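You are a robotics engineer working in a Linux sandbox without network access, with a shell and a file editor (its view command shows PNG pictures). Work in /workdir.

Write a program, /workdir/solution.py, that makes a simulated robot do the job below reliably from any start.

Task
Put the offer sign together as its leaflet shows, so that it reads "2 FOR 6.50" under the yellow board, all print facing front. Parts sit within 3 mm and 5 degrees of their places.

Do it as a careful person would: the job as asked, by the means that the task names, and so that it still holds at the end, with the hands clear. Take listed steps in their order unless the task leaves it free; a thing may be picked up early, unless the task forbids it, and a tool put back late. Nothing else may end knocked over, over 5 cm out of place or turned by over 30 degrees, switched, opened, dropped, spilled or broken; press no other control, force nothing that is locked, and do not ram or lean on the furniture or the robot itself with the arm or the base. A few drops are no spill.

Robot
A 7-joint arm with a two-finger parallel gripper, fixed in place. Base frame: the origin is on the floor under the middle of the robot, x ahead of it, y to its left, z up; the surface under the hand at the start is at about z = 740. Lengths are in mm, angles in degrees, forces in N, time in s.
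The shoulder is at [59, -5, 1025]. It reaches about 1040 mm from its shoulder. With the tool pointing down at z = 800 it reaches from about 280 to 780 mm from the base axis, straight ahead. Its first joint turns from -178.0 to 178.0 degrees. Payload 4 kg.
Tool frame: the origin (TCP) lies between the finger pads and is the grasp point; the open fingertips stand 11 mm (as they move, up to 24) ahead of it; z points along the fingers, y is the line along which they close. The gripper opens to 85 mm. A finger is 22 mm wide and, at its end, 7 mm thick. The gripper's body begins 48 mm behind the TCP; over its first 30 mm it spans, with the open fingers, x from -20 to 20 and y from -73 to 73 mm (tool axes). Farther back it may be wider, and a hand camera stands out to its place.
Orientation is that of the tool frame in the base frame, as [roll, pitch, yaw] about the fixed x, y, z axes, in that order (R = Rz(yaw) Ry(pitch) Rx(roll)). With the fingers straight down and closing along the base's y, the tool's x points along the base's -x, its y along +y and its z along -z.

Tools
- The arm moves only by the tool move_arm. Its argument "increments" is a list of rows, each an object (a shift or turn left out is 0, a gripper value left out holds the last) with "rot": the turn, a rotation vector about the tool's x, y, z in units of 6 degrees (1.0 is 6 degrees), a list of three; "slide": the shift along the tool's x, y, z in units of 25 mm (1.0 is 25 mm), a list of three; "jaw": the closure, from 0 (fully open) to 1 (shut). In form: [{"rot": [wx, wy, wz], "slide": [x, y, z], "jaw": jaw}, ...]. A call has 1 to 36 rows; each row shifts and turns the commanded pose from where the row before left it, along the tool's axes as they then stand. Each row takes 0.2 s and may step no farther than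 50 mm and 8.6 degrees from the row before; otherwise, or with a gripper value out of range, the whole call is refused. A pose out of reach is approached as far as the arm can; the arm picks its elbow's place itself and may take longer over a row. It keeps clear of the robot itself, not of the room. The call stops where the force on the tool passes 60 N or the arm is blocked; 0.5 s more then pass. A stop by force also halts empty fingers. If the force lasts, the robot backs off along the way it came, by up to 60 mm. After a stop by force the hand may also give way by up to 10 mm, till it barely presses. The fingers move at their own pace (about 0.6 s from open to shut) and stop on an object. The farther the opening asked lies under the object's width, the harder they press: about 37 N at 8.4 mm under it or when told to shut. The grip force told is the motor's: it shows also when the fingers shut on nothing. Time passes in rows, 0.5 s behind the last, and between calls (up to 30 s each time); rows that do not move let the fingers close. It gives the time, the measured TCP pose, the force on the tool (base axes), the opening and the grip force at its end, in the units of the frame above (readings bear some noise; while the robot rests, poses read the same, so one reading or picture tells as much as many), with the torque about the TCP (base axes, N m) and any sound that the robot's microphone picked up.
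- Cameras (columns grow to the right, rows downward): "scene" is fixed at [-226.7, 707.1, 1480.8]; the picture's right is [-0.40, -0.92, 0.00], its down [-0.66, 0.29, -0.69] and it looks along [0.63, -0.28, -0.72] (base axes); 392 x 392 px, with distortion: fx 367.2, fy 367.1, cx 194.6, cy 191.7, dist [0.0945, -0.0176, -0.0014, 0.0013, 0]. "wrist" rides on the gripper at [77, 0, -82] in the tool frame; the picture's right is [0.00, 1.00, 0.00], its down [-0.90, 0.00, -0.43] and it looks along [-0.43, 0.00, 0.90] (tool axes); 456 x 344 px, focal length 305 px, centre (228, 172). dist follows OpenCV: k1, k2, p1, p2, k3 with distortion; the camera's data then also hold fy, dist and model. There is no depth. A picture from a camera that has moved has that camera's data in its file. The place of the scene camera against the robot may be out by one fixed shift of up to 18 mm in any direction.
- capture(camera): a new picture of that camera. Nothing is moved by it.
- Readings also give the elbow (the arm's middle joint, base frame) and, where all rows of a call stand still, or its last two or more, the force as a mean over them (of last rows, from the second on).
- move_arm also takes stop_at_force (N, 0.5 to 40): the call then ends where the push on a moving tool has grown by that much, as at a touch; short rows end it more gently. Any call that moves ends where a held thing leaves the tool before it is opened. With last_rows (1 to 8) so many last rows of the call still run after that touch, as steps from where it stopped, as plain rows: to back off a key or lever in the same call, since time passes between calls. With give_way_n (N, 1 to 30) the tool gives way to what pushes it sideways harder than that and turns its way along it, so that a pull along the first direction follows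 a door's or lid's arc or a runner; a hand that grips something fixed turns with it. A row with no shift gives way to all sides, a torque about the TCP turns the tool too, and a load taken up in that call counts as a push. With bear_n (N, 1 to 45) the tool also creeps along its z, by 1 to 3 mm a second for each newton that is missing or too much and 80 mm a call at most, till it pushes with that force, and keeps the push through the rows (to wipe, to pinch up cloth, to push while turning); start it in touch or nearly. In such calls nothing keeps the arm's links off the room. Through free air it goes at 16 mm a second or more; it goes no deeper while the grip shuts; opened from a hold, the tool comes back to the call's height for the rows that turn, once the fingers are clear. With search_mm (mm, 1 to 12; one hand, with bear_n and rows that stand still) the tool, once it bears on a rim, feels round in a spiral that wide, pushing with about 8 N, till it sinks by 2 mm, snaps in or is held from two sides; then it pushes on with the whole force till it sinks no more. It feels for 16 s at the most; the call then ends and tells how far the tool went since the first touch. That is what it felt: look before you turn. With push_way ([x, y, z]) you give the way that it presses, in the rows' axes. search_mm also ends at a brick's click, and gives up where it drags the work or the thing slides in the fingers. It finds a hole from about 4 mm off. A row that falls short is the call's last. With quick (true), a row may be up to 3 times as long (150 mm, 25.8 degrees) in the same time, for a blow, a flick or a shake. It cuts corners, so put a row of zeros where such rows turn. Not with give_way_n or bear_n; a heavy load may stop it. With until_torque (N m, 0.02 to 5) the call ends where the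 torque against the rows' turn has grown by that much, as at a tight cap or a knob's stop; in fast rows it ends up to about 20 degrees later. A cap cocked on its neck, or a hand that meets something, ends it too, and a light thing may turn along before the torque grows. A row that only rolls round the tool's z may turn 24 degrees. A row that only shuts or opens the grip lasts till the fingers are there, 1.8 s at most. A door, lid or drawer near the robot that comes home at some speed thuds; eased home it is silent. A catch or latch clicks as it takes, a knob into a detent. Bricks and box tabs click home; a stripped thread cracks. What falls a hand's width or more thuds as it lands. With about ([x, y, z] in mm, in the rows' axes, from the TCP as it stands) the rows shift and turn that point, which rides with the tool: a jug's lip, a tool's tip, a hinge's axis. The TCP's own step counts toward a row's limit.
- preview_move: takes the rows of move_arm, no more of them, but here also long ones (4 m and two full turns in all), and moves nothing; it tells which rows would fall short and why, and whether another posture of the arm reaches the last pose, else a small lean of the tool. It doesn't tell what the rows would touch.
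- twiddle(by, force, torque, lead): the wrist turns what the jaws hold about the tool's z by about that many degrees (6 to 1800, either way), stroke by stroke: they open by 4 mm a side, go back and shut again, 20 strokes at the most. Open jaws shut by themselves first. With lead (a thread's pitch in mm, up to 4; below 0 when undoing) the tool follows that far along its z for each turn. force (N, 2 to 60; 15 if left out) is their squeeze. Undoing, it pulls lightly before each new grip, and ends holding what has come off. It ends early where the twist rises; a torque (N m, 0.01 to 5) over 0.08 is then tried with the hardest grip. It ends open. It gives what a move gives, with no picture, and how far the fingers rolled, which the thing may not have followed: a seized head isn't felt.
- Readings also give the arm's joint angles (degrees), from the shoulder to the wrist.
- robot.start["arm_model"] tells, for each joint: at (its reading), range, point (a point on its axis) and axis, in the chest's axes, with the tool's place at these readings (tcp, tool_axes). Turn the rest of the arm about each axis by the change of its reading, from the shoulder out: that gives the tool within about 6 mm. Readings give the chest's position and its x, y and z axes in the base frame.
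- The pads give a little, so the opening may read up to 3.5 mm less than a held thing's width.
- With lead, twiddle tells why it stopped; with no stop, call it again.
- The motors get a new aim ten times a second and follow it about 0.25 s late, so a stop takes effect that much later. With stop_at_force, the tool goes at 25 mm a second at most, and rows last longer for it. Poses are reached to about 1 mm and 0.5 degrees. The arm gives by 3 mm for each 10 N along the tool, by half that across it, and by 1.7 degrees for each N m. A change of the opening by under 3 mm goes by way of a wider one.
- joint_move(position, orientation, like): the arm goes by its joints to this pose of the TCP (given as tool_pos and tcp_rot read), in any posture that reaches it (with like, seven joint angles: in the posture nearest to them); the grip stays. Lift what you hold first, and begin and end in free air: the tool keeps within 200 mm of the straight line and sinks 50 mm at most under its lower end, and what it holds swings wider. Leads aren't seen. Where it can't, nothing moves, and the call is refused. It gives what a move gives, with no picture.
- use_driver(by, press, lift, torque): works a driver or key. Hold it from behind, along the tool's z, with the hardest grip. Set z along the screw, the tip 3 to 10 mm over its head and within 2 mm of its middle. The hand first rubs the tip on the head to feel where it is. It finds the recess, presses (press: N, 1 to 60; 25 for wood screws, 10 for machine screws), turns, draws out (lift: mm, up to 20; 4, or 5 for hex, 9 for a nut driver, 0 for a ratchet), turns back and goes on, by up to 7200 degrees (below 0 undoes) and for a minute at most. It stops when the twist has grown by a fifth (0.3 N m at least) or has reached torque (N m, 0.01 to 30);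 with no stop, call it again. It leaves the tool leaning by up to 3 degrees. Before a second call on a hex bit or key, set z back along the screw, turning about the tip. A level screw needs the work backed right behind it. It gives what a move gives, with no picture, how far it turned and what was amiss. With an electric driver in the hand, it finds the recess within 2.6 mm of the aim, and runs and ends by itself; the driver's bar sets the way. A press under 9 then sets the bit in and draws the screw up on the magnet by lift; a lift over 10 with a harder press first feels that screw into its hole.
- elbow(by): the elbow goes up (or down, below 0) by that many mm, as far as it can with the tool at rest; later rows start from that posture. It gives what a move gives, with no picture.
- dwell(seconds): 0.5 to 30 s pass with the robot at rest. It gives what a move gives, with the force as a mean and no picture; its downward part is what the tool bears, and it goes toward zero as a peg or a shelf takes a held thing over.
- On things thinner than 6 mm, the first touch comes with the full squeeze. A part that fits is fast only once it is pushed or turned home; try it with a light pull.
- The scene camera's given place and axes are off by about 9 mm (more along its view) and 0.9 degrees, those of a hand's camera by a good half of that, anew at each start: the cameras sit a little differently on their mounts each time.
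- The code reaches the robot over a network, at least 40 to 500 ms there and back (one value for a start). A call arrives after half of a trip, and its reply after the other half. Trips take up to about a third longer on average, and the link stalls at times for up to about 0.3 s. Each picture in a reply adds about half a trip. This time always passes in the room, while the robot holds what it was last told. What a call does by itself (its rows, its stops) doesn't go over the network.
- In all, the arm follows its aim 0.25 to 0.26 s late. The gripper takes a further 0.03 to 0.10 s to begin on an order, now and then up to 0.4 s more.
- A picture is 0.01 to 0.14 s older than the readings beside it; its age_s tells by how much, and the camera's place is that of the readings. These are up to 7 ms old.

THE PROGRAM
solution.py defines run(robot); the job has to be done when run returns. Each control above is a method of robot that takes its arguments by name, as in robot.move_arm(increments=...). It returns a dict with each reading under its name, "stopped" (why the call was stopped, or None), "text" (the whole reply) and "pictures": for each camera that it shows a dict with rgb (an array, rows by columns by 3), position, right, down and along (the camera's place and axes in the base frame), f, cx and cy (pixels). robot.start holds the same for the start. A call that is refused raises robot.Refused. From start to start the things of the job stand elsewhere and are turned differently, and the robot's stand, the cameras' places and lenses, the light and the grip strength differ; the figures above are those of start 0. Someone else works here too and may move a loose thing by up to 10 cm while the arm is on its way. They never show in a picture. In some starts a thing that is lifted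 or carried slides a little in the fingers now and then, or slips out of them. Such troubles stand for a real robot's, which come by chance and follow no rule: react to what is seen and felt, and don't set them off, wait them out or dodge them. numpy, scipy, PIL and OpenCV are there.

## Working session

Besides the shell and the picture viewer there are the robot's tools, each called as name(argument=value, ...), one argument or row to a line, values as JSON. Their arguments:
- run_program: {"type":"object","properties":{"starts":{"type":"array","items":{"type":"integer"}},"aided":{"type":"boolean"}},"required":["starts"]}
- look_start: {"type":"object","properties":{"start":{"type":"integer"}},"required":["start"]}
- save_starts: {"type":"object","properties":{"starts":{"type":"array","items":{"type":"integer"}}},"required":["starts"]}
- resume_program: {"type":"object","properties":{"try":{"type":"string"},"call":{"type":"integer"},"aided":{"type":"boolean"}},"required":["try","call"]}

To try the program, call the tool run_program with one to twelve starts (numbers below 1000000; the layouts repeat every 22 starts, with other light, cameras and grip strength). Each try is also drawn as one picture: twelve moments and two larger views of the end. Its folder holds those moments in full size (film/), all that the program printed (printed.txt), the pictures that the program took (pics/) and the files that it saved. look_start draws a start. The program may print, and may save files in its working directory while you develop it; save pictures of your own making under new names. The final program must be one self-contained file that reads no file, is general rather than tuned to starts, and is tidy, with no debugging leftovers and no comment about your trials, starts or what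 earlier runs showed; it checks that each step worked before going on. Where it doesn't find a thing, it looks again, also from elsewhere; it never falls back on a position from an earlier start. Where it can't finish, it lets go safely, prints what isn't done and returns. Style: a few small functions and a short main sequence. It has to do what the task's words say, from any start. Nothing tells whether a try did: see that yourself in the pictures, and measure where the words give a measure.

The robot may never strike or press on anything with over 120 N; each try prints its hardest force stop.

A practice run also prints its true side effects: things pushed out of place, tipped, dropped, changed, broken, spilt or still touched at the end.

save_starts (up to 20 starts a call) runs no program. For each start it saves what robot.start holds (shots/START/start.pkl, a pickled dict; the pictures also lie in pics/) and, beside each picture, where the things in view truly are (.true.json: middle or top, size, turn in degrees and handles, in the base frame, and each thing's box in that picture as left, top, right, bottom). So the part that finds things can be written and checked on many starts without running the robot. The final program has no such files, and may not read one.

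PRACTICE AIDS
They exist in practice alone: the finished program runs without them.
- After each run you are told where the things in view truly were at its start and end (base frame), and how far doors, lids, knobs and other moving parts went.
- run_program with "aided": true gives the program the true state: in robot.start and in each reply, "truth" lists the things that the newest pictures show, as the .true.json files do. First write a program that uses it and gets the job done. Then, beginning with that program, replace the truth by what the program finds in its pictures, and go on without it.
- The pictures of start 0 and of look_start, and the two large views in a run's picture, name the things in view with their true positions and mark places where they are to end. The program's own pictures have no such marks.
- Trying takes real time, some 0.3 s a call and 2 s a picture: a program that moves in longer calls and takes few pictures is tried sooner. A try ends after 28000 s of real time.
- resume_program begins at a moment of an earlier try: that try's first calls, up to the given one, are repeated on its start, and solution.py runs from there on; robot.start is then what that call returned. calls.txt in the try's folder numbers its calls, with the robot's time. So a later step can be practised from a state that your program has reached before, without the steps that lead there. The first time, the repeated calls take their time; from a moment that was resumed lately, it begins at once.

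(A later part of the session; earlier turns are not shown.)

run_program(
  starts=[615,618,619,626,627,628,629,630,631,632],
)

```text
start 615: the program ran to its end; ended at 1601 s after 545 calls; force stops 0; side effects: none; picture: runs/052_start615/film.png
truly, at the start (base frame, mm): sign foot middle [336.0, 561.0, 771.0], turned -42.0 degrees; figure two block middle [272.0, 402.0, 765.0], turned -123.0 degrees; word block middle [60.0, 603.0, 765.0], turned -102.0 degrees; figure six block middle [241.0, 482.0, 765.0], turned 123.0 degrees; figure five block middle [239.0, 765.0, 765.0], turned 132.0 degrees; figure zero block middle [95.0, 678.0, 765.0], turned -180.0 degrees; end piece middle [150.0, 598.0, 765.0], turned 115.0 degrees; grooved post middle [487.0, 426.0, 798.0], turned -128.0 degrees; grooved post middle [528.0, 394.0, 798.0], turned -128.0 degrees; offer board middle [410.0, 643.0, 785.0], turned -48.0 degrees; figure eight block middle [158.0, 500.0, 765.0], turned -50.0 degrees; figure three block middle [483.0, 352.0, 765.0], turned -40.0 degrees; post holder middle [507.0, 410.0, 755.0], turned -38.0 degrees; card holder middle [409.0, 642.0, 751.0], turned -48.0 degrees
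truly, at the end (base frame, mm): sign foot middle [336.0, 561.0, 771.0], turned -42.0 degrees; figure two block middle [270.0, 621.0, 777.0], turned -42.0 degrees; word block middle [304.0, 590.0, 777.0], turned -42.0 degrees; figure six block middle [342.0, 556.0, 777.0], turned -42.0 degrees; figure five block middle [371.0, 529.0, 777.0], turned -42.0 degrees; figure zero block middle [396.0, 506.0, 777.0], turned -42.0 degrees; end piece middle [419.0, 485.0, 777.0], turned -42.0 degrees; grooved post middle [422.0, 482.0, 824.0], turned 138.0 degrees; grooved post middle [248.0, 642.0, 824.0], turned -42.0 degrees; offer board middle [429.0, 681.0, 741.0], turned -50.0 degrees; card holder middle [384.0, 621.0, 751.0], turned -49.0 degrees; figure eight block middle [158.0, 500.0, 765.0], turned -50.0 degrees
truly, parts that move: brown mailer left inner wall turns from 90 (shut) to 0 (open) degrees: 0 at the start, 0 to 0 on the way, 0 at the end; brown mailer left outer wall turns from 90 (shut) to 0 (open) degrees: -0 at the start, -0 to -0 on the way, -0 at the end; brown mailer left back ear turns from 90 (shut) to 0 (open) degrees: 0 at the start, 0 to 0 on the way, 0 at the end; brown mailer left lid wing turns from 90 (shut) to 0 (open) degrees: 0 at the start, 0 to 0 on the way, 0 at the end; brown mailer left wall top turns from 90 (shut) to 0 (open) degrees: 0 at the start, 0 to 0 on the way, 0 at the end; brown mailer left front ear turns from 90 (shut) to 0 (open) degrees: -0 at the start, -0 to -0 on the way, -0 at the end
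Setback: the arm stopped on its way (INJECTED the held thing left the tool).
Setback: the fingers cannot get at the board.
Setback: the fingers cannot get at the board.
Setback: the fingers missed the board.
Setback: the fingers missed the board.
Setback: no stand is in sight.
Not in place: ['board']. Reason: no stand is in sight.

start 618: the program ran to its end; ended at 1439 s after 553 calls; force stops 0; side effects: none; picture: runs/052_start618/film.png
truly, at the start (base frame, mm): sign foot middle [249.0, 487.0, 771.0], turned 119.0 degrees; figure two block middle [386.0, 269.0, 765.0], turned 19.0 degrees; word block middle [134.0, 645.0, 765.0], turned 171.0 degrees; figure six block middle [578.0, 360.0, 765.0], turned 79.0 degrees; figure five block middle [78.0, 585.0, 765.0], turned 94.0 degrees; figure zero block middle [-15.0, 565.0, 765.0], turned 130.0 degrees; end piece middle [153.0, 720.0, 765.0], turned -10.0 degrees; grooved post middle [478.0, 454.0, 798.0], turned -150.0 degrees; grooved post middle [504.0, 409.0, 798.0], turned -150.0 degrees; offer board middle [348.0, 610.0, 785.0], turned -39.0 degrees; figure eight block middle [122.0, 465.0, 765.0], turned -50.0 degrees; card holder middle [348.0, 610.0, 751.0], turned -39.0 degrees
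truly, at the end (base frame, mm): sign foot middle [249.0, 487.0, 771.0], turned 119.0 degrees; figure two block middle [292.0, 411.0, 777.0], turned 119.0 degrees; word block middle [269.0, 451.0, 777.0], turned 119.0 degrees; figure six block middle [244.0, 497.0, 777.0], turned 119.0 degrees; figure five block middle [225.0, 531.0, 777.0], turned 119.0 degrees; figure zero block middle [209.0, 561.0, 777.0], turned 119.0 degrees; end piece middle [194.0, 588.0, 777.0], turned 119.0 degrees; grooved post middle [307.0, 383.0, 824.0], turned 119.0 degrees; grooved post middle [192.0, 592.0, 824.0], turned -61.0 degrees; offer board middle [250.0, 487.0, 853.0], turned 119.0 degrees; card holder middle [348.0, 610.0, 751.0], turned -39.0 degrees; sign leaflet middle [511.0, 680.0, 873.0], turned -46.0 degrees; figure eight block middle [122.0, 465.0, 765.0], turned -50.0 degrees
truly, parts that move: brown mailer left inner wall turns from 90 (shut) to 0 (open) degrees: 0 at the start, 0 to 0 on the way, 0 at the end; brown mailer left wall top turns from 90 (shut) to 0 (open) degrees: 0 at the start, 0 to 0 on the way, 0 at the end; brown mailer left back ear turns from 90 (shut) to 0 (open) degrees: 0 at the start, 0 to 0 on the way, 0 at the end
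Setback: the arm stopped on its way (INJECTED the held thing left the tool).
Setback: the arm stopped on its way (stopped in row 2: the held thing left the tool; the commanded pose is now the measured one).

start 619: the program ran to its end; ended at 1460 s after 522 calls; force stops 0; side effects: sign eight tipped; sign eight was pushed out of place; picture: runs/052_start619/film.png
truly, at the start (base frame, mm): sign foot middle [425.0, 430.0, 771.0], turned -47.0 degrees; figure two block middle [192.0, 613.0, 765.0], turned -27.0 degrees; word block middle [275.0, 682.0, 765.0], turned -108.0 degrees; figure six block middle [463.0, 262.0, 765.0], turned -119.0 degrees; figure five block middle [276.0, 552.0, 765.0], turned -135.0 degrees; figure zero block middle [202.0, 534.0, 765.0], turned 67.0 degrees; end piece middle [393.0, 654.0, 765.0], turned -136.0 degrees; grooved post middle [649.0, 400.0, 798.0], turned -133.0 degrees; grooved post middle [687.0, 364.0, 798.0], turned -133.0 degrees; offer board middle [491.0, 530.0, 785.0], turned -66.0 degrees; figure eight block middle [264.0, 465.0, 765.0], turned -50.0 degrees
truly, at the end (base frame, mm): sign foot middle [425.0, 430.0, 771.0], turned -47.0 degrees; figure two block middle [364.0, 495.0, 777.0], turned -47.0 degrees; word block middle [396.0, 461.0, 777.0], turned -47.0 degrees; figure six block middle [431.0, 424.0, 777.0], turned -47.0 degrees; figure five block middle [457.0, 396.0, 777.0], turned -47.0 degrees; figure zero block middle [480.0, 371.0, 777.0], turned -47.0 degrees; end piece middle [502.0, 348.0, 777.0], turned -47.0 degrees; grooved post middle [344.0, 517.0, 824.0], turned -47.0 degrees; grooved post middle [505.0, 345.0, 824.0], turned 133.0 degrees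; offer board middle [207.0, 593.0, 741.0], turned -61.0 degrees; card holder middle [491.0, 530.0, 751.0], turned -66.0 degrees; figure three block middle [589.0, 316.0, 765.0], turned -40.0 degrees
truly, parts that move: brown mailer left inner wall turns from 90 (shut) to 0 (open) degrees: 0 at the start, 0 to 0 on the way, 0 at the end; brown mailer left wall top turns from 90 (shut) to 0 (open) degrees: 0 at the start, 0 to 0 on the way, 0 at the end; brown mailer left outer wall turns from 90 (shut) to 0 (open) degrees: -0 at the start, -0 to -0 on the way, -0 at the end; brown mailer left front ear turns from 90 (shut) to 0 (open) degrees: -0 at the start, -0 to -0 on the way, -0 at the end
Setback: the arm stopped on its way (INJECTED the held thing left the tool).
Setback: the board cannot be handled where it is.
Setback: the board cannot be handled where it is.
Setback: the board cannot be handled where it is.
Setback: the board cannot be handled where it is.
Setback: the board cannot be handled where it is.
Not in place: ['board']. Reason: the board cannot be handled where it is.

start 626: the program ran to its end; ended at 1367 s after 477 calls; force stops 0; side effects: none; picture: runs/052_start626/film.png
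truly, at the start (base frame, mm): sign foot middle [286.0, 481.0, 771.0], turned -43.0 degrees; figure two block middle [371.0, 244.0, 765.0], turned 164.0 degrees; word block middle [153.0, 662.0, 765.0], turned -130.0 degrees; figure six block middle [489.0, 232.0, 765.0], turned 79.0 degrees; figure five block middle [156.0, 396.0, 765.0], turned -39.0 degrees; figure zero block middle [281.0, 659.0, 765.0], turned -156.0 degrees; end piece middle [249.0, 777.0, 765.0], turned -176.0 degrees; grooved post middle [532.0, 515.0, 798.0], turned -153.0 degrees; grooved post middle [556.0, 469.0, 798.0], turned -153.0 degrees; offer board middle [376.0, 524.0, 785.0], turned -40.0 degrees; figure eight block middle [122.0, 465.0, 765.0], turned -50.0 degrees
truly, at the end (base frame, mm): sign foot middle [286.0, 481.0, 771.0], turned -43.0 degrees; figure two block middle [221.0, 540.0, 777.0], turned -43.0 degrees; word block middle [255.0, 509.0, 777.0], turned -42.0 degrees; figure six block middle [292.0, 474.0, 777.0], turned -42.0 degrees; figure five block middle [322.0, 448.0, 777.0], turned -42.0 degrees; figure zero block middle [347.0, 425.0, 777.0], turned -43.0 degrees; end piece middle [370.0, 404.0, 777.0], turned -42.0 degrees; grooved post middle [374.0, 401.0, 824.0], turned 138.0 degrees; grooved post middle [198.0, 561.0, 824.0], turned -43.0 degrees; offer board middle [286.0, 480.0, 853.0], turned -42.0 degrees; card holder middle [376.0, 524.0, 751.0], turned -40.0 degrees; sign leaflet middle [558.0, 722.0, 873.0], turned -43.0 degrees; figure eight block middle [122.0, 465.0, 765.0], turned -50.0 degrees
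truly, parts that move: brown mailer left outer wall turns from 90 (shut) to 0 (open) degrees: -0 at the start, -0 to -0 on the way, -0 at the end; brown mailer left wall top turns from 90 (shut) to 0 (open) degrees: 0 at the start, 0 to 0 on the way, 0 at the end; brown mailer left inner wall turns from 90 (shut) to 0 (open) degrees: 0 at the start, 0 to 0 on the way, 0 at the end; brown mailer left back ear turns from 90 (shut) to 0 (open) degrees: 0 at the start, 0 to 0 on the way, 0 at the end; brown mailer left front ear turns from 90 (shut) to 0 (open) degrees: -0 at the start, -0 to -0 on the way, -0 at the end
Setback: the arm stopped on its way (stopped in row 1: the held thing left the tool; the commanded pose is now the measured one).
Setback: the arm stopped on its way (INJECTED the held thing left the tool).

start 627: the program ran to its end; ended at 1289 s after 476 calls; force stops 0; side effects: none; picture: runs/052_start627/film.png
truly, at the start (base frame, mm): sign foot middle [233.0, 514.0, 771.0], turned -35.0 degrees; figure two block middle [232.0, 637.0, 765.0], turned 138.0 degrees; word block middle [137.0, 420.0, 765.0], turned -132.0 degrees; figure six block middle [254.0, 336.0, 765.0], turned -113.0 degrees; figure five block middle [162.0, 719.0, 765.0], turned -21.0 degrees; figure zero block middle [89.0, 667.0, 765.0], turned 154.0 degrees; end piece middle [37.0, 629.0, 765.0], turned 156.0 degrees; grooved post middle [464.0, 481.0, 798.0], turned -104.0 degrees; grooved post middle [514.0, 468.0, 798.0], turned -104.0 degrees; offer board middle [310.0, 665.0, 785.0], turned -45.0 degrees; pen carton middle [488.0, 170.0, 749.0], turned 44.0 degrees; figure three block middle [412.0, 352.0, 765.0], turned -40.0 degrees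; brown mailer left inner wall middle [583.0, 118.0, 741.0], turned to 0.0 degrees (shut 90.0, open 0.0); index tab carton middle [601.0, 276.0, 749.0], turned 49.0 degrees; brown mailer left wall top middle [606.0, 94.0, 741.0], turned to 0.0 degrees (shut 90.0, open 0.0); post holder middle [489.0, 474.0, 755.0], turned -14.0 degrees
truly, at the end (base frame, mm): sign foot middle [233.0, 514.0, 771.0], turned -35.0 degrees; figure two block middle [161.0, 565.0, 777.0], turned -35.0 degrees; word block middle [198.0, 539.0, 777.0], turned -35.0 degrees; figure six block middle [241.0, 509.0, 777.0], turned -35.0 degrees; figure five block middle [273.0, 487.0, 777.0], turned -35.0 degrees; figure zero block middle [301.0, 467.0, 777.0], turned -35.0 degrees; end piece middle [326.0, 449.0, 777.0], turned -35.0 degrees; grooved post middle [136.0, 583.0, 824.0], turned -35.0 degrees; grooved post middle [330.0, 447.0, 824.0], turned 145.0 degrees; offer board middle [282.0, 622.0, 756.0], turned -45.0 degrees; card holder middle [310.0, 665.0, 751.0], turned -45.0 degrees; figure eight block middle [87.0, 500.0, 765.0], turned -50.0 degrees; sign leaflet middle [388.0, 825.0, 873.0], turned -49.0 degrees
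truly, parts that move: brown mailer left inner wall turns from 90 (shut) to 0 (open) degrees: 0 at the start, 0 to 0 on the way, 0 at the end; brown mailer left wall top turns from 90 (shut) to 0 (open) degrees: 0 at the start, 0 to 0 on the way, 0 at the end; brown mailer left outer wall turns from 90 (shut) to 0 (open) degrees: -0 at the start, -0 to -0 on the way, -0 at the end; brown mailer left back ear turns from 90 (shut) to 0 (open) degrees: 0 at the start, 0 to 0 on the way, 0 at the end; brown mailer left front ear turns from 90 (shut) to 0 (open) degrees: -0 at the start, -0 to -0 on the way, -0 at the end; brown mailer left lid wing turns from 90 (shut) to 0 (open) degrees: 0 at the start, 0 to 0 on the way, 0 at the end
Setback: the arm stopped on its way (INJECTED the held thing left the tool).
Setback: no stand is in sight.
Setback: no stand is in sight.
Setback: no stand is in sight.
Setback: no stand is in sight.
Setback: no stand is in sight.
Not in place: ['board']. Reason: no stand is in sight.

start 628: the program ran to its end; ended at 1768 s after 586 calls; force stops 0; side effects: none; picture: runs/052_start628/film.png
truly, at the start (base frame, mm): sign foot middle [315.0, 533.0, 771.0], turned -46.0 degrees; figure two block middle [270.0, 414.0, 765.0], turned 79.0 degrees; word block middle [120.0, 688.0, 765.0], turned 140.0 degrees; figure six block middle [605.0, 388.0, 765.0], turned -132.0 degrees; figure five block middle [46.0, 678.0, 765.0], turned -21.0 degrees; figure zero block middle [73.0, 555.0, 765.0], turned 0.0 degrees; end piece middle [238.0, 698.0, 765.0], turned 51.0 degrees; grooved post middle [518.0, 489.0, 798.0], turned -142.0 degrees; grooved post middle [550.0, 448.0, 798.0], turned -142.0 degrees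; offer board middle [384.0, 629.0, 785.0], turned -59.0 degrees; figure eight block middle [158.0, 500.0, 765.0], turned -50.0 degrees
truly, at the end (base frame, mm): sign foot middle [315.0, 533.0, 771.0], turned -46.0 degrees; figure two block middle [254.0, 596.0, 777.0], turned -46.0 degrees; word block middle [286.0, 563.0, 777.0], turned -46.0 degrees; figure six block middle [322.0, 526.0, 777.0], turned -46.0 degrees; figure five block middle [349.0, 498.0, 777.0], turned -46.0 degrees; figure zero block middle [372.0, 474.0, 777.0], turned -46.0 degrees; end piece middle [394.0, 451.0, 777.0], turned -46.0 degrees; grooved post middle [397.0, 448.0, 824.0], turned 134.0 degrees; grooved post middle [233.0, 618.0, 824.0], turned -46.0 degrees; offer board middle [181.0, 531.0, 741.0], turned -50.0 degrees; card holder middle [384.0, 629.0, 751.0], turned -59.0 degrees; sign leaflet middle [537.0, 743.0, 873.0], turned -51.0 degrees; figure eight block middle [135.0, 479.0, 765.0], turned -39.0 degrees
truly, parts that move: brown mailer left inner wall turns from 90 (shut) to 0 (open) degrees: 0 at the start, 0 to 0 on the way, 0 at the end; brown mailer left wall top turns from 90 (shut) to 0 (open) degrees: 0 at the start, 0 to 0 on the way, 0 at the end; brown mailer left outer wall turns from 90 (shut) to 0 (open) degrees: -0 at the start, -0 to -0 on the way, -0 at the end; brown mailer left back ear turns from 90 (shut) to 0 (open) degrees: 0 at the start, 0 to 0 on the way, 0 at the end
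Setback: the arm stopped on its way (stopped in row 16: the held thing left the tool; the commanded pose is now the measured one).
Setback: the arm stopped on its way (INJECTED the held thing left the tool).
Setback: the board cannot be handled where it is.
Setback: the board cannot be handled where it is.
Setback: the board cannot be handled where it is.
Setback: the board cannot be handled where it is.
Setback: the board cannot be handled where it is.
Not in place: ['board']. Reason: the board cannot be handled where it is.

start 629: the program ran to its end; ended at 1389 s after 525 calls; force stops 0; side effects: none; picture: runs/052_start629/film.png
truly, at the start (base frame, mm): sign foot middle [237.0, 522.0, 771.0], turned -65.0 degrees; figure two block middle [325.0, 346.0, 765.0], turned -23.0 degrees; word block middle [222.0, 325.0, 765.0], turned 44.0 degrees; figure six block middle [444.0, 266.0, 765.0], turned 150.0 degrees; figure five block middle [118.0, 658.0, 765.0], turned -11.0 degrees; figure zero block middle [123.0, 829.0, 765.0], turned 126.0 degrees; end piece middle [59.0, 758.0, 765.0], turned -132.0 degrees; grooved post middle [477.0, 503.0, 798.0], turned -125.0 degrees; grooved post middle [520.0, 473.0, 798.0], turned -125.0 degrees; offer board middle [301.0, 653.0, 785.0], turned -42.0 degrees; figure eight block middle [87.0, 500.0, 765.0], turned -50.0 degrees; figure three block middle [412.0, 352.0, 765.0], turned -40.0 degrees; card holder middle [300.0, 652.0, 751.0], turned -42.0 degrees
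truly, at the end (base frame, mm): sign foot middle [235.0, 521.0, 771.0], turned -64.0 degrees; figure two block middle [196.0, 600.0, 777.0], turned -63.0 degrees; word block middle [217.0, 559.0, 777.0], turned -64.0 degrees; figure six block middle [239.0, 513.0, 777.0], turned -64.0 degrees; figure five block middle [256.0, 478.0, 777.0], turned -64.0 degrees; figure zero block middle [271.0, 446.0, 777.0], turned -65.0 degrees; end piece middle [285.0, 418.0, 777.0], turned -64.0 degrees; grooved post middle [287.0, 414.0, 824.0], turned 116.0 degrees; grooved post middle [183.0, 627.0, 824.0], turned -64.0 degrees; offer board middle [318.0, 652.0, 754.0], turned -55.0 degrees; card holder middle [267.0, 627.0, 751.0], turned -55.0 degrees; figure eight block middle [87.0, 500.0, 765.0], turned -50.0 degrees; sign leaflet middle [505.0, 725.0, 873.0], turned -46.0 degrees
truly, parts that move: brown mailer left inner wall turns from 90 (shut) to 0 (open) degrees: 0 at the start, 0 to 0 on the way, 0 at the end; brown mailer left back ear turns from 90 (shut) to 0 (open) degrees: 0 at the start, 0 to 0 on the way, 0 at the end; brown mailer left wall top turns from 90 (shut) to 0 (open) degrees: 0 at the start, 0 to 0 on the way, 0 at the end; brown mailer left lid wing turns from 90 (shut) to 0 (open) degrees: 0 at the start, 0 to 0 on the way, 0 at the end
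Setback: the arm stopped on its way (INJECTED the held thing left the tool).
Setback: no stand is in sight.
Setback: no stand is in sight.
Setback: no stand is in sight.
Setback: no stand is in sight.
Setback: no stand is in sight.
Not in place: ['board']. Reason: no stand is in sight.

start 630: the program ran to its end; ended at 1261 s after 482 calls; force stops 0; side effects: none; picture: runs/052_start630/film.png
truly, at the start (base frame, mm): sign foot middle [243.0, 586.0, 771.0], turned 126.0 degrees; figure two block middle [451.0, 306.0, 765.0], turned -116.0 degrees; word block middle [236.0, 421.0, 765.0], turned 22.0 degrees; figure six block middle [341.0, 325.0, 765.0], turned -34.0 degrees; figure five block middle [18.0, 660.0, 765.0], turned 113.0 degrees; figure zero block middle [83.0, 697.0, 765.0], turned 148.0 degrees; end piece middle [209.0, 821.0, 765.0], turned 32.0 degrees; grooved post middle [473.0, 499.0, 798.0], turned -111.0 degrees; grooved post middle [521.0, 480.0, 798.0], turned -111.0 degrees; offer board middle [381.0, 683.0, 785.0], turned -56.0 degrees; figure three block middle [447.0, 387.0, 765.0], turned -40.0 degrees; pen carton middle [523.0, 205.0, 749.0], turned 44.0 degrees; post holder middle [497.0, 490.0, 755.0], turned -21.0 degrees; index tab carton middle [636.0, 311.0, 749.0], turned 49.0 degrees; brown mailer left inner wall middle [618.0, 153.0, 741.0], turned to 0.0 degrees (shut 90.0, open 0.0); brown mailer left wall top middle [642.0, 130.0, 741.0], turned to 0.0 degrees (shut 90.0, open 0.0)
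truly, at the end (base frame, mm): sign foot middle [243.0, 586.0, 771.0], turned 126.0 degrees; figure two block middle [295.0, 515.0, 777.0], turned 126.0 degrees; word block middle [268.0, 553.0, 777.0], turned 126.0 degrees; figure six block middle [238.0, 594.0, 777.0], turned 126.0 degrees; figure five block middle [214.0, 626.0, 777.0], turned 127.0 degrees; figure zero block middle [194.0, 653.0, 777.0], turned 126.0 degrees; end piece middle [175.0, 679.0, 777.0], turned 126.0 degrees; grooved post middle [313.0, 490.0, 824.0], turned 126.0 degrees; grooved post middle [172.0, 682.0, 824.0], turned -54.0 degrees; offer board middle [319.0, 650.0, 741.0], turned -60.0 degrees; figure eight block middle [122.0, 536.0, 765.0], turned -50.0 degrees; card holder middle [387.0, 687.0, 751.0], turned -58.0 degrees
truly, parts that move: brown mailer left inner wall turns from 90 (shut) to 0 (open) degrees: 0 at the start, 0 to 0 on the way, 0 at the end; brown mailer left wall top turns from 90 (shut) to 0 (open) degrees: 0 at the start, 0 to 0 on the way, 0 at the end; brown mailer left outer wall turns from 90 (shut) to 0 (open) degrees: -0 at the start, -0 to -0 on the way, -0 at the end; brown mailer left back ear turns from 90 (shut) to 0 (open) degrees: 0 at the start, 0 to 0 on the way, 0 at the end
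Setback: the arm stopped on its way (INJECTED the held thing left the tool).
Setback: the fingers cannot get at the board.
Setback: the fingers cannot get at the board.
Setback: the fingers cannot get at the board.
Setback: the fingers cannot get at the board.
Setback: the fingers cannot get at the board.
Not in place: ['board']. Reason: the fingers cannot get at the board.

start 631: the program ran to its end; ended at 1417 s after 499 calls; force stops 0; side effects: none; picture: runs/052_start631/film.png
truly, at the start (base frame, mm): sign foot middle [258.0, 534.0, 771.0], turned 134.0 degrees; figure two block middle [374.0, 325.0, 765.0], turned 60.0 degrees; word block middle [432.0, 230.0, 765.0], turned 171.0 degrees; figure six block middle [349.0, 582.0, 765.0], turned -24.0 degrees; figure five block middle [230.0, 794.0, 765.0], turned 126.0 degrees; figure zero block middle [-2.0, 635.0, 765.0], turned 63.0 degrees; end piece middle [286.0, 673.0, 765.0], turned -174.0 degrees; grooved post middle [462.0, 492.0, 798.0], turned -160.0 degrees; grooved post middle [479.0, 443.0, 798.0], turned -160.0 degrees; offer board middle [393.0, 666.0, 785.0], turned -42.0 degrees; figure eight block middle [122.0, 536.0, 765.0], turned -50.0 degrees
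truly, at the end (base frame, mm): sign foot middle [258.0, 534.0, 771.0], turned 134.0 degrees; figure two block middle [318.0, 471.0, 777.0], turned 133.0 degrees; word block middle [286.0, 505.0, 777.0], turned 134.0 degrees; figure six block middle [251.0, 541.0, 777.0], turned 134.0 degrees; figure five block middle [224.0, 570.0, 777.0], turned 134.0 degrees; figure zero block middle [200.0, 595.0, 777.0], turned 133.0 degrees; end piece middle [179.0, 618.0, 777.0], turned 134.0 degrees; grooved post middle [339.0, 448.0, 824.0], turned 134.0 degrees; grooved post middle [176.0, 621.0, 824.0], turned -46.0 degrees; offer board middle [304.0, 628.0, 741.0], turned -51.0 degrees; figure eight block middle [122.0, 536.0, 765.0], turned -50.0 degrees; card holder middle [399.0, 672.0, 751.0], turned -43.0 degrees
truly, parts that move: brown mailer left inner wall turns from 90 (shut) to 0 (open) degrees: 0 at the start, 0 to 0 on the way, 0 at the end; brown mailer left wall top turns from 90 (shut) to 0 (open) degrees: 0 at the start, 0 to 0 on the way, 0 at the end; brown mailer left back ear turns from 90 (shut) to 0 (open) degrees: 0 at the start, 0 to 0 on the way, 0 at the end; brown mailer left outer wall turns from 90 (shut) to 0 (open) degrees: -0 at the start, -0 to -0 on the way, -0 at the end
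Setback: the arm stopped on its way (INJECTED the held thing left the tool).
Setback: the board cannot be handled where it is.
Setback: the board cannot be handled where it is.
Setback: the board cannot be handled where it is.
Setback: the board cannot be handled where it is.
Setback: the board cannot be handled where it is.
Not in place: ['board']. Reason: the board cannot be handled where it is.

start 632: the program ran to its end; ended at 1320 s after 510 calls; force stops 0; side effects: none; picture: runs/052_start632/film.png
truly, at the start (base frame, mm): sign foot middle [260.0, -507.0, 771.0], turned -139.0 degrees; figure two block middle [69.0, -536.0, 765.0], turned 44.0 degrees; word block middle [22.0, -634.0, 765.0], turned 145.0 degrees; figure six block middle [-103.0, -667.0, 765.0], turned -117.0 degrees; figure five block middle [480.0, -462.0, 765.0], turned 129.0 degrees; figure zero block middle [552.0, -415.0, 765.0], turned 102.0 degrees; end piece middle [156.0, -488.0, 765.0], turned 112.0 degrees; grooved post middle [193.0, -718.0, 798.0], turned 107.0 degrees; grooved post middle [144.0, -734.0, 798.0], turned 107.0 degrees; offer board middle [345.0, -593.0, 785.0], turned -120.0 degrees; figure eight block middle [218.0, -370.0, 765.0], turned -140.0 degrees; figure three block middle [69.0, -695.0, 765.0], turned -130.0 degrees
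truly, at the end (base frame, mm): sign foot middle [260.0, -507.0, 771.0], turned -139.0 degrees; figure two block middle [326.0, -449.0, 777.0], turned -139.0 degrees; word block middle [291.0, -479.0, 777.0], turned -139.0 degrees; figure six block middle [252.0, -513.0, 777.0], turned -139.0 degrees; figure five block middle [223.0, -539.0, 777.0], turned -138.0 degrees; figure zero block middle [197.0, -562.0, 777.0], turned -138.0 degrees; end piece middle [174.0, -583.0, 777.0], turned -138.0 degrees; grooved post middle [170.0, -586.0, 824.0], turned 42.0 degrees; grooved post middle [349.0, -429.0, 824.0], turned -139.0 degrees; offer board middle [300.0, -524.0, 769.0], turned -139.0 degrees; card holder middle [344.0, -593.0, 751.0], turned -121.0 degrees; sign leaflet middle [482.0, -713.0, 873.0], turned -136.0 degrees; figure eight block middle [218.0, -370.0, 765.0], turned -140.0 degrees; post holder middle [169.0, -725.0, 755.0], turned -163.0 degrees
truly, parts that move: brown mailer left inner wall turns from 90 (shut) to 0 (open) degrees: 0 at the start, 0 to 0 on the way, 0 at the end
Setback: the arm stopped on its way (stopped in row 7: the held thing left the tool; the commanded pose is now the measured one).
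Setback: the arm stopped on its way (INJECTED the held thing left the tool).
Setback: the fingers cannot get at the board.
Setback: the fingers cannot get at the board.
Setback: the fingers cannot get at the board.
Setback: the fingers cannot get at the board.
Setback: the fingers cannot get at the board.
Not in place: ['board']. Reason: the fingers cannot get at the board.
```

```bash
cd /workdir && cat src/5_bench.py
```

```text
# ---------------------------------------------------------------- the table

class Bench:
    """What is known of the things on the table, and ways of moving and looking among them.

    held lists the part in the hand, posed in the tool frame; left is that part where it left the hand.
    before lists what stood about at the last pick; fresh tells that there was no pick since the survey.
    parked lists what the hand stood on the table; slack is how far the last block stands beyond its place.
    swing moves all viewpoints a little, so that a second try sees things from elsewhere.
    """

    def __init__(self, robot):
        self.robot, self.arm, self.mount, self.tint, self.swing = robot, Arm(robot), pose(), None, 0
        self.things, self.before, self.views, self.area, self.fresh = [], [], [], [], False
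        self.held, self.grasp, self.left, self.parked = [], None, None, []
        self.sign, self.seated, self.heading, self.slack = FOOT, [TOWER_ON_FOOT], np.zeros(3), 0.0
        scene = robot.start["pictures"]["scene"]
        eye, along = np.array(scene["position"]), np.array(scene["along"])
        middle = eye + along * (TABLE - eye[2]) / along[2]
        self.ahead = np.clip(bearing(middle - self.arm.shoulder), 10 - SWEEP, SWEEP - 10)

    def all(self, *shapes):
        return [thing for thing in self.things if thing.shape in shapes]

    def the(self, shape):
        if not self.all(shape):
            raise Trouble(f"no {shape.name} is in sight")
        return self.all(shape)[0]

    def update(self, old, *new):
        self.things = [thing for thing in self.things if thing is not old] + list(new)

    def around(self, *things):
        """Whatever else is on the table or in the hand."""
        return [t for t in self.things if t not in things] + [t.moved(self.arm.tool) for t in self.held]

    def near_side(self, thing):
        """The bearing of that long side of the thing which faces the robot."""
        return bearing(thing.T[:, 1] * np.sign(thing.T[:3, 1] @ (self.arm.shoulder - thing.centre)))

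    def margin(self, spot):
        """How far the spot lies amid the things seen on the table, and so away from its edge."""
        return cv2.pointPolygonTest(cv2.convexHull(np.float32(np.vstack(self.area))), tuple(spot[:2]), True)

    def loaded_hand(self, T):
        return [hand_at(T, self.arm.opening)] + [part.moved(T) for part in self.held]

    def clearance(self, moving, *ignored):
        """The least gap, up to 40 mm, between the moving things and those on the table."""
        points, solids = np.vstack([t.points for t in moving]), np.vstack([t.solids for t in moving])
        gaps = [40]
        for thing in self.things:
            near = (abs(apply(inv(thing.T), points) - thing.shape.centre) < thing.shape.size / 2 + 45).all(1)
            if near.any() and thing not in ignored:
                gaps += [distance(points[near], thing.solids).min(), distance(thing.points[::2], solids).min()]
        return min(gaps)

    def route(self, goal):
        """Up, across and down: above the height of the blocks, and clear of all taller things."""
        arm = self.arm
        for z in np.arange(min(arm.aim[2, 3], goal[2, 3], TABLE + 400), TABLE + 480, 10):
            start, end = arm.raised(arm.aim, z), arm.raised(goal, z)
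            if all(min(t.height for t in moving) > 56 and self.clearance(moving) > 20
                   for moving in map(self.loaded_hand, arm.between(start, end, 20))):
                break
        return start, end, goal

    def travel(self, goal):
        self.arm.raise_elbow()
        try:
            self.arm.go(*self.route(goal))
        except Trouble:
            if not self.arm.cramped:
                raise
            self.arm.untangle(self.overview(self.ahead))
            self.arm.go(*self.route(goal))

    def snap(self):
        return View(self.robot.capture(camera="wrist")["pictures"]["wrist"], self.arm.opening, self.mount, self.tint)

    def look_from(self, T):
        self.travel(T)
        if not self.held and self.arm.opening < OPEN - 3:
            self.arm.grip(OPEN)
        return self.snap()

    def holding(self):
        """Whether the part is still between the fingers."""
        if self.held and not 0.5 < self.arm.opening / self.grasp.width < 1.6:
            self.left = self.held.pop().moved(self.arm.tool)
        return bool(self.held)

    def measure(self, view, thing, span, frame=None, hiding=()):
        """Update the thing's pose from this picture."""
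        seen = track(view, thing, span, [*self.around(thing), *hiding], frame)
        if seen.score < 0.4:
            raise Trouble(f"the {thing.shape.name} is not where it was")
        self.update(thing, seen)
        return seen

    def look_at(self, target, sides, slants=(25, 12, 0), away=230):
        """A picture of the target from the first slant and side that the hand can get to."""
        def effort(T):
            tilt, twist = np.degrees(np.arccos(min(-T[2, 2], 1))), abs(self.arm.last_joint(T))
            return 3 * tilt + 2 * max(twist - 150, 0) + 2 * len(self.arm.between(self.arm.aim, T, 50))

        from_robot = [(slant, bearing(self.arm.shoulder - target)) for slant in (10, 25, 40)]
        for slant, side in [*product(slants, sides), *from_robot]:
            eye = pose(target) @ spin(side + self.swing) @ pose(turn=(0, slant, 0)) @ up(away + self.swing) @ DOWN
            poses = [eye @ spin(roll) @ pose(turn=(pitch, 0, 0)) @ inv(CAMERA)
                     for roll, pitch in product(range(0, 360, 15), (-3, 14))]
            for T in sorted(filter(self.arm.reaches, poses), key=effort):
                if T[2, 2] < -0.65 and min(hand_at(T).height, self.clearance([hand_at(T)])) > 25:
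                    return self.look_from(T)
        raise Trouble("there is no way to get a close look")

    def outward(self, azimuth, radius):
        """A frame on the table, its x pointing away from the robot."""
        return pose((*self.arm.shoulder[:2], TABLE), (0, 0, azimuth)) @ pose((radius, 0, 0))

    def overview(self, azimuth, lean=24):
        return self.outward(azimuth, 480) @ up(690) @ DOWN @ pose(turn=(0, lean, 0)) @ up(HAND)

    def survey(self):
        """Look over the table and note where everything stands."""
        right, left = np.clip([self.ahead - 48, self.ahead + 48], -SWEEP, SWEEP)
        inset = abs(self.swing) / 4
        stations = zip(np.linspace(right + inset, left - inset, 9), [24, 4] * 5)
        views = [self.look_from(self.overview(*station)) for station in stations]
        self.tint = table_tint(views[2:-2])
        for view in views:
            view.tint = self.tint
        emptied = any(part and part.shape is BOARD for part in [self.left, *self.held, *self.seated])
        things, covered = [], self.left and self.left.shape is BOARD  # A fallen board may hide what lies under it.
        for shape, heading in (self.sign, self.heading), (STAND if emptied else FULL_STAND, (0, 0, 0)):
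            found = find(views, [shape], 1, things, heading)
            unclear = covered and self.all(shape) and not any(thing.score > CERTAIN for thing in found)
            things += self.all(shape) if unclear else found
        if things:
            behind = pose((*things[-1].centre[:2], TABLE), (0, 0, bearing(things[-1].centre - self.arm.shoulder)))
            things.append(find_leaflet(views, behind @ pose((200, 0, 0), (0, 0, -90))))
        things += find(views, [RACK], 1, things)
        things += [post.moved(t.T) for t in things if t.shape is RACK and not emptied for post in POSTS_IN_RACK]
        things += find(views, BLOCKS, 7, things)
        if END not in [t.shape for t in self.seated + self.held]:
            things += find(views, [END], 1, things)
        self.views, self.things, self.fresh = views, things, True
        self.area += [t.points[:, :2] for t in things if t.score > CERTAIN]

    def calibrate(self):
        """Find how the camera sits on its mount, from pictures of the foot taken from all sides."""
        foot = self.the(self.sign)
        side, others = bearing(foot.centre - self.arm.shoulder), self.around(foot)
        views = [self.look_at(foot.centre, [side + turn], away=270) for turn in (-135, -45, 45, 135)]
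        foot, views[0].mount = max((fit_mount(views, foot.turned(spin(yaw)), others) for yaw in (0, 180)),
                                   key=lambda result: result[0].score)
        views += [self.look_at(TOWER_ON_FOOT.moved(foot.T).centre, [side + turn], away=200) for turn in (90, -90)]
        foot = fit(foot, views, foot.T, flat(5, 1), others, (5, 4, 3, 2, 2), (5, 5, 5, 0.6, 0.6, 0.6))
        if min(view.support(foot, others) for view in views) < 0.45:
            raise Trouble("the pictures of the foot do not agree")
        self.mount, self.heading, self.ahead = views[0].mount, foot.T[:3, 0], side
        self.survey()
```

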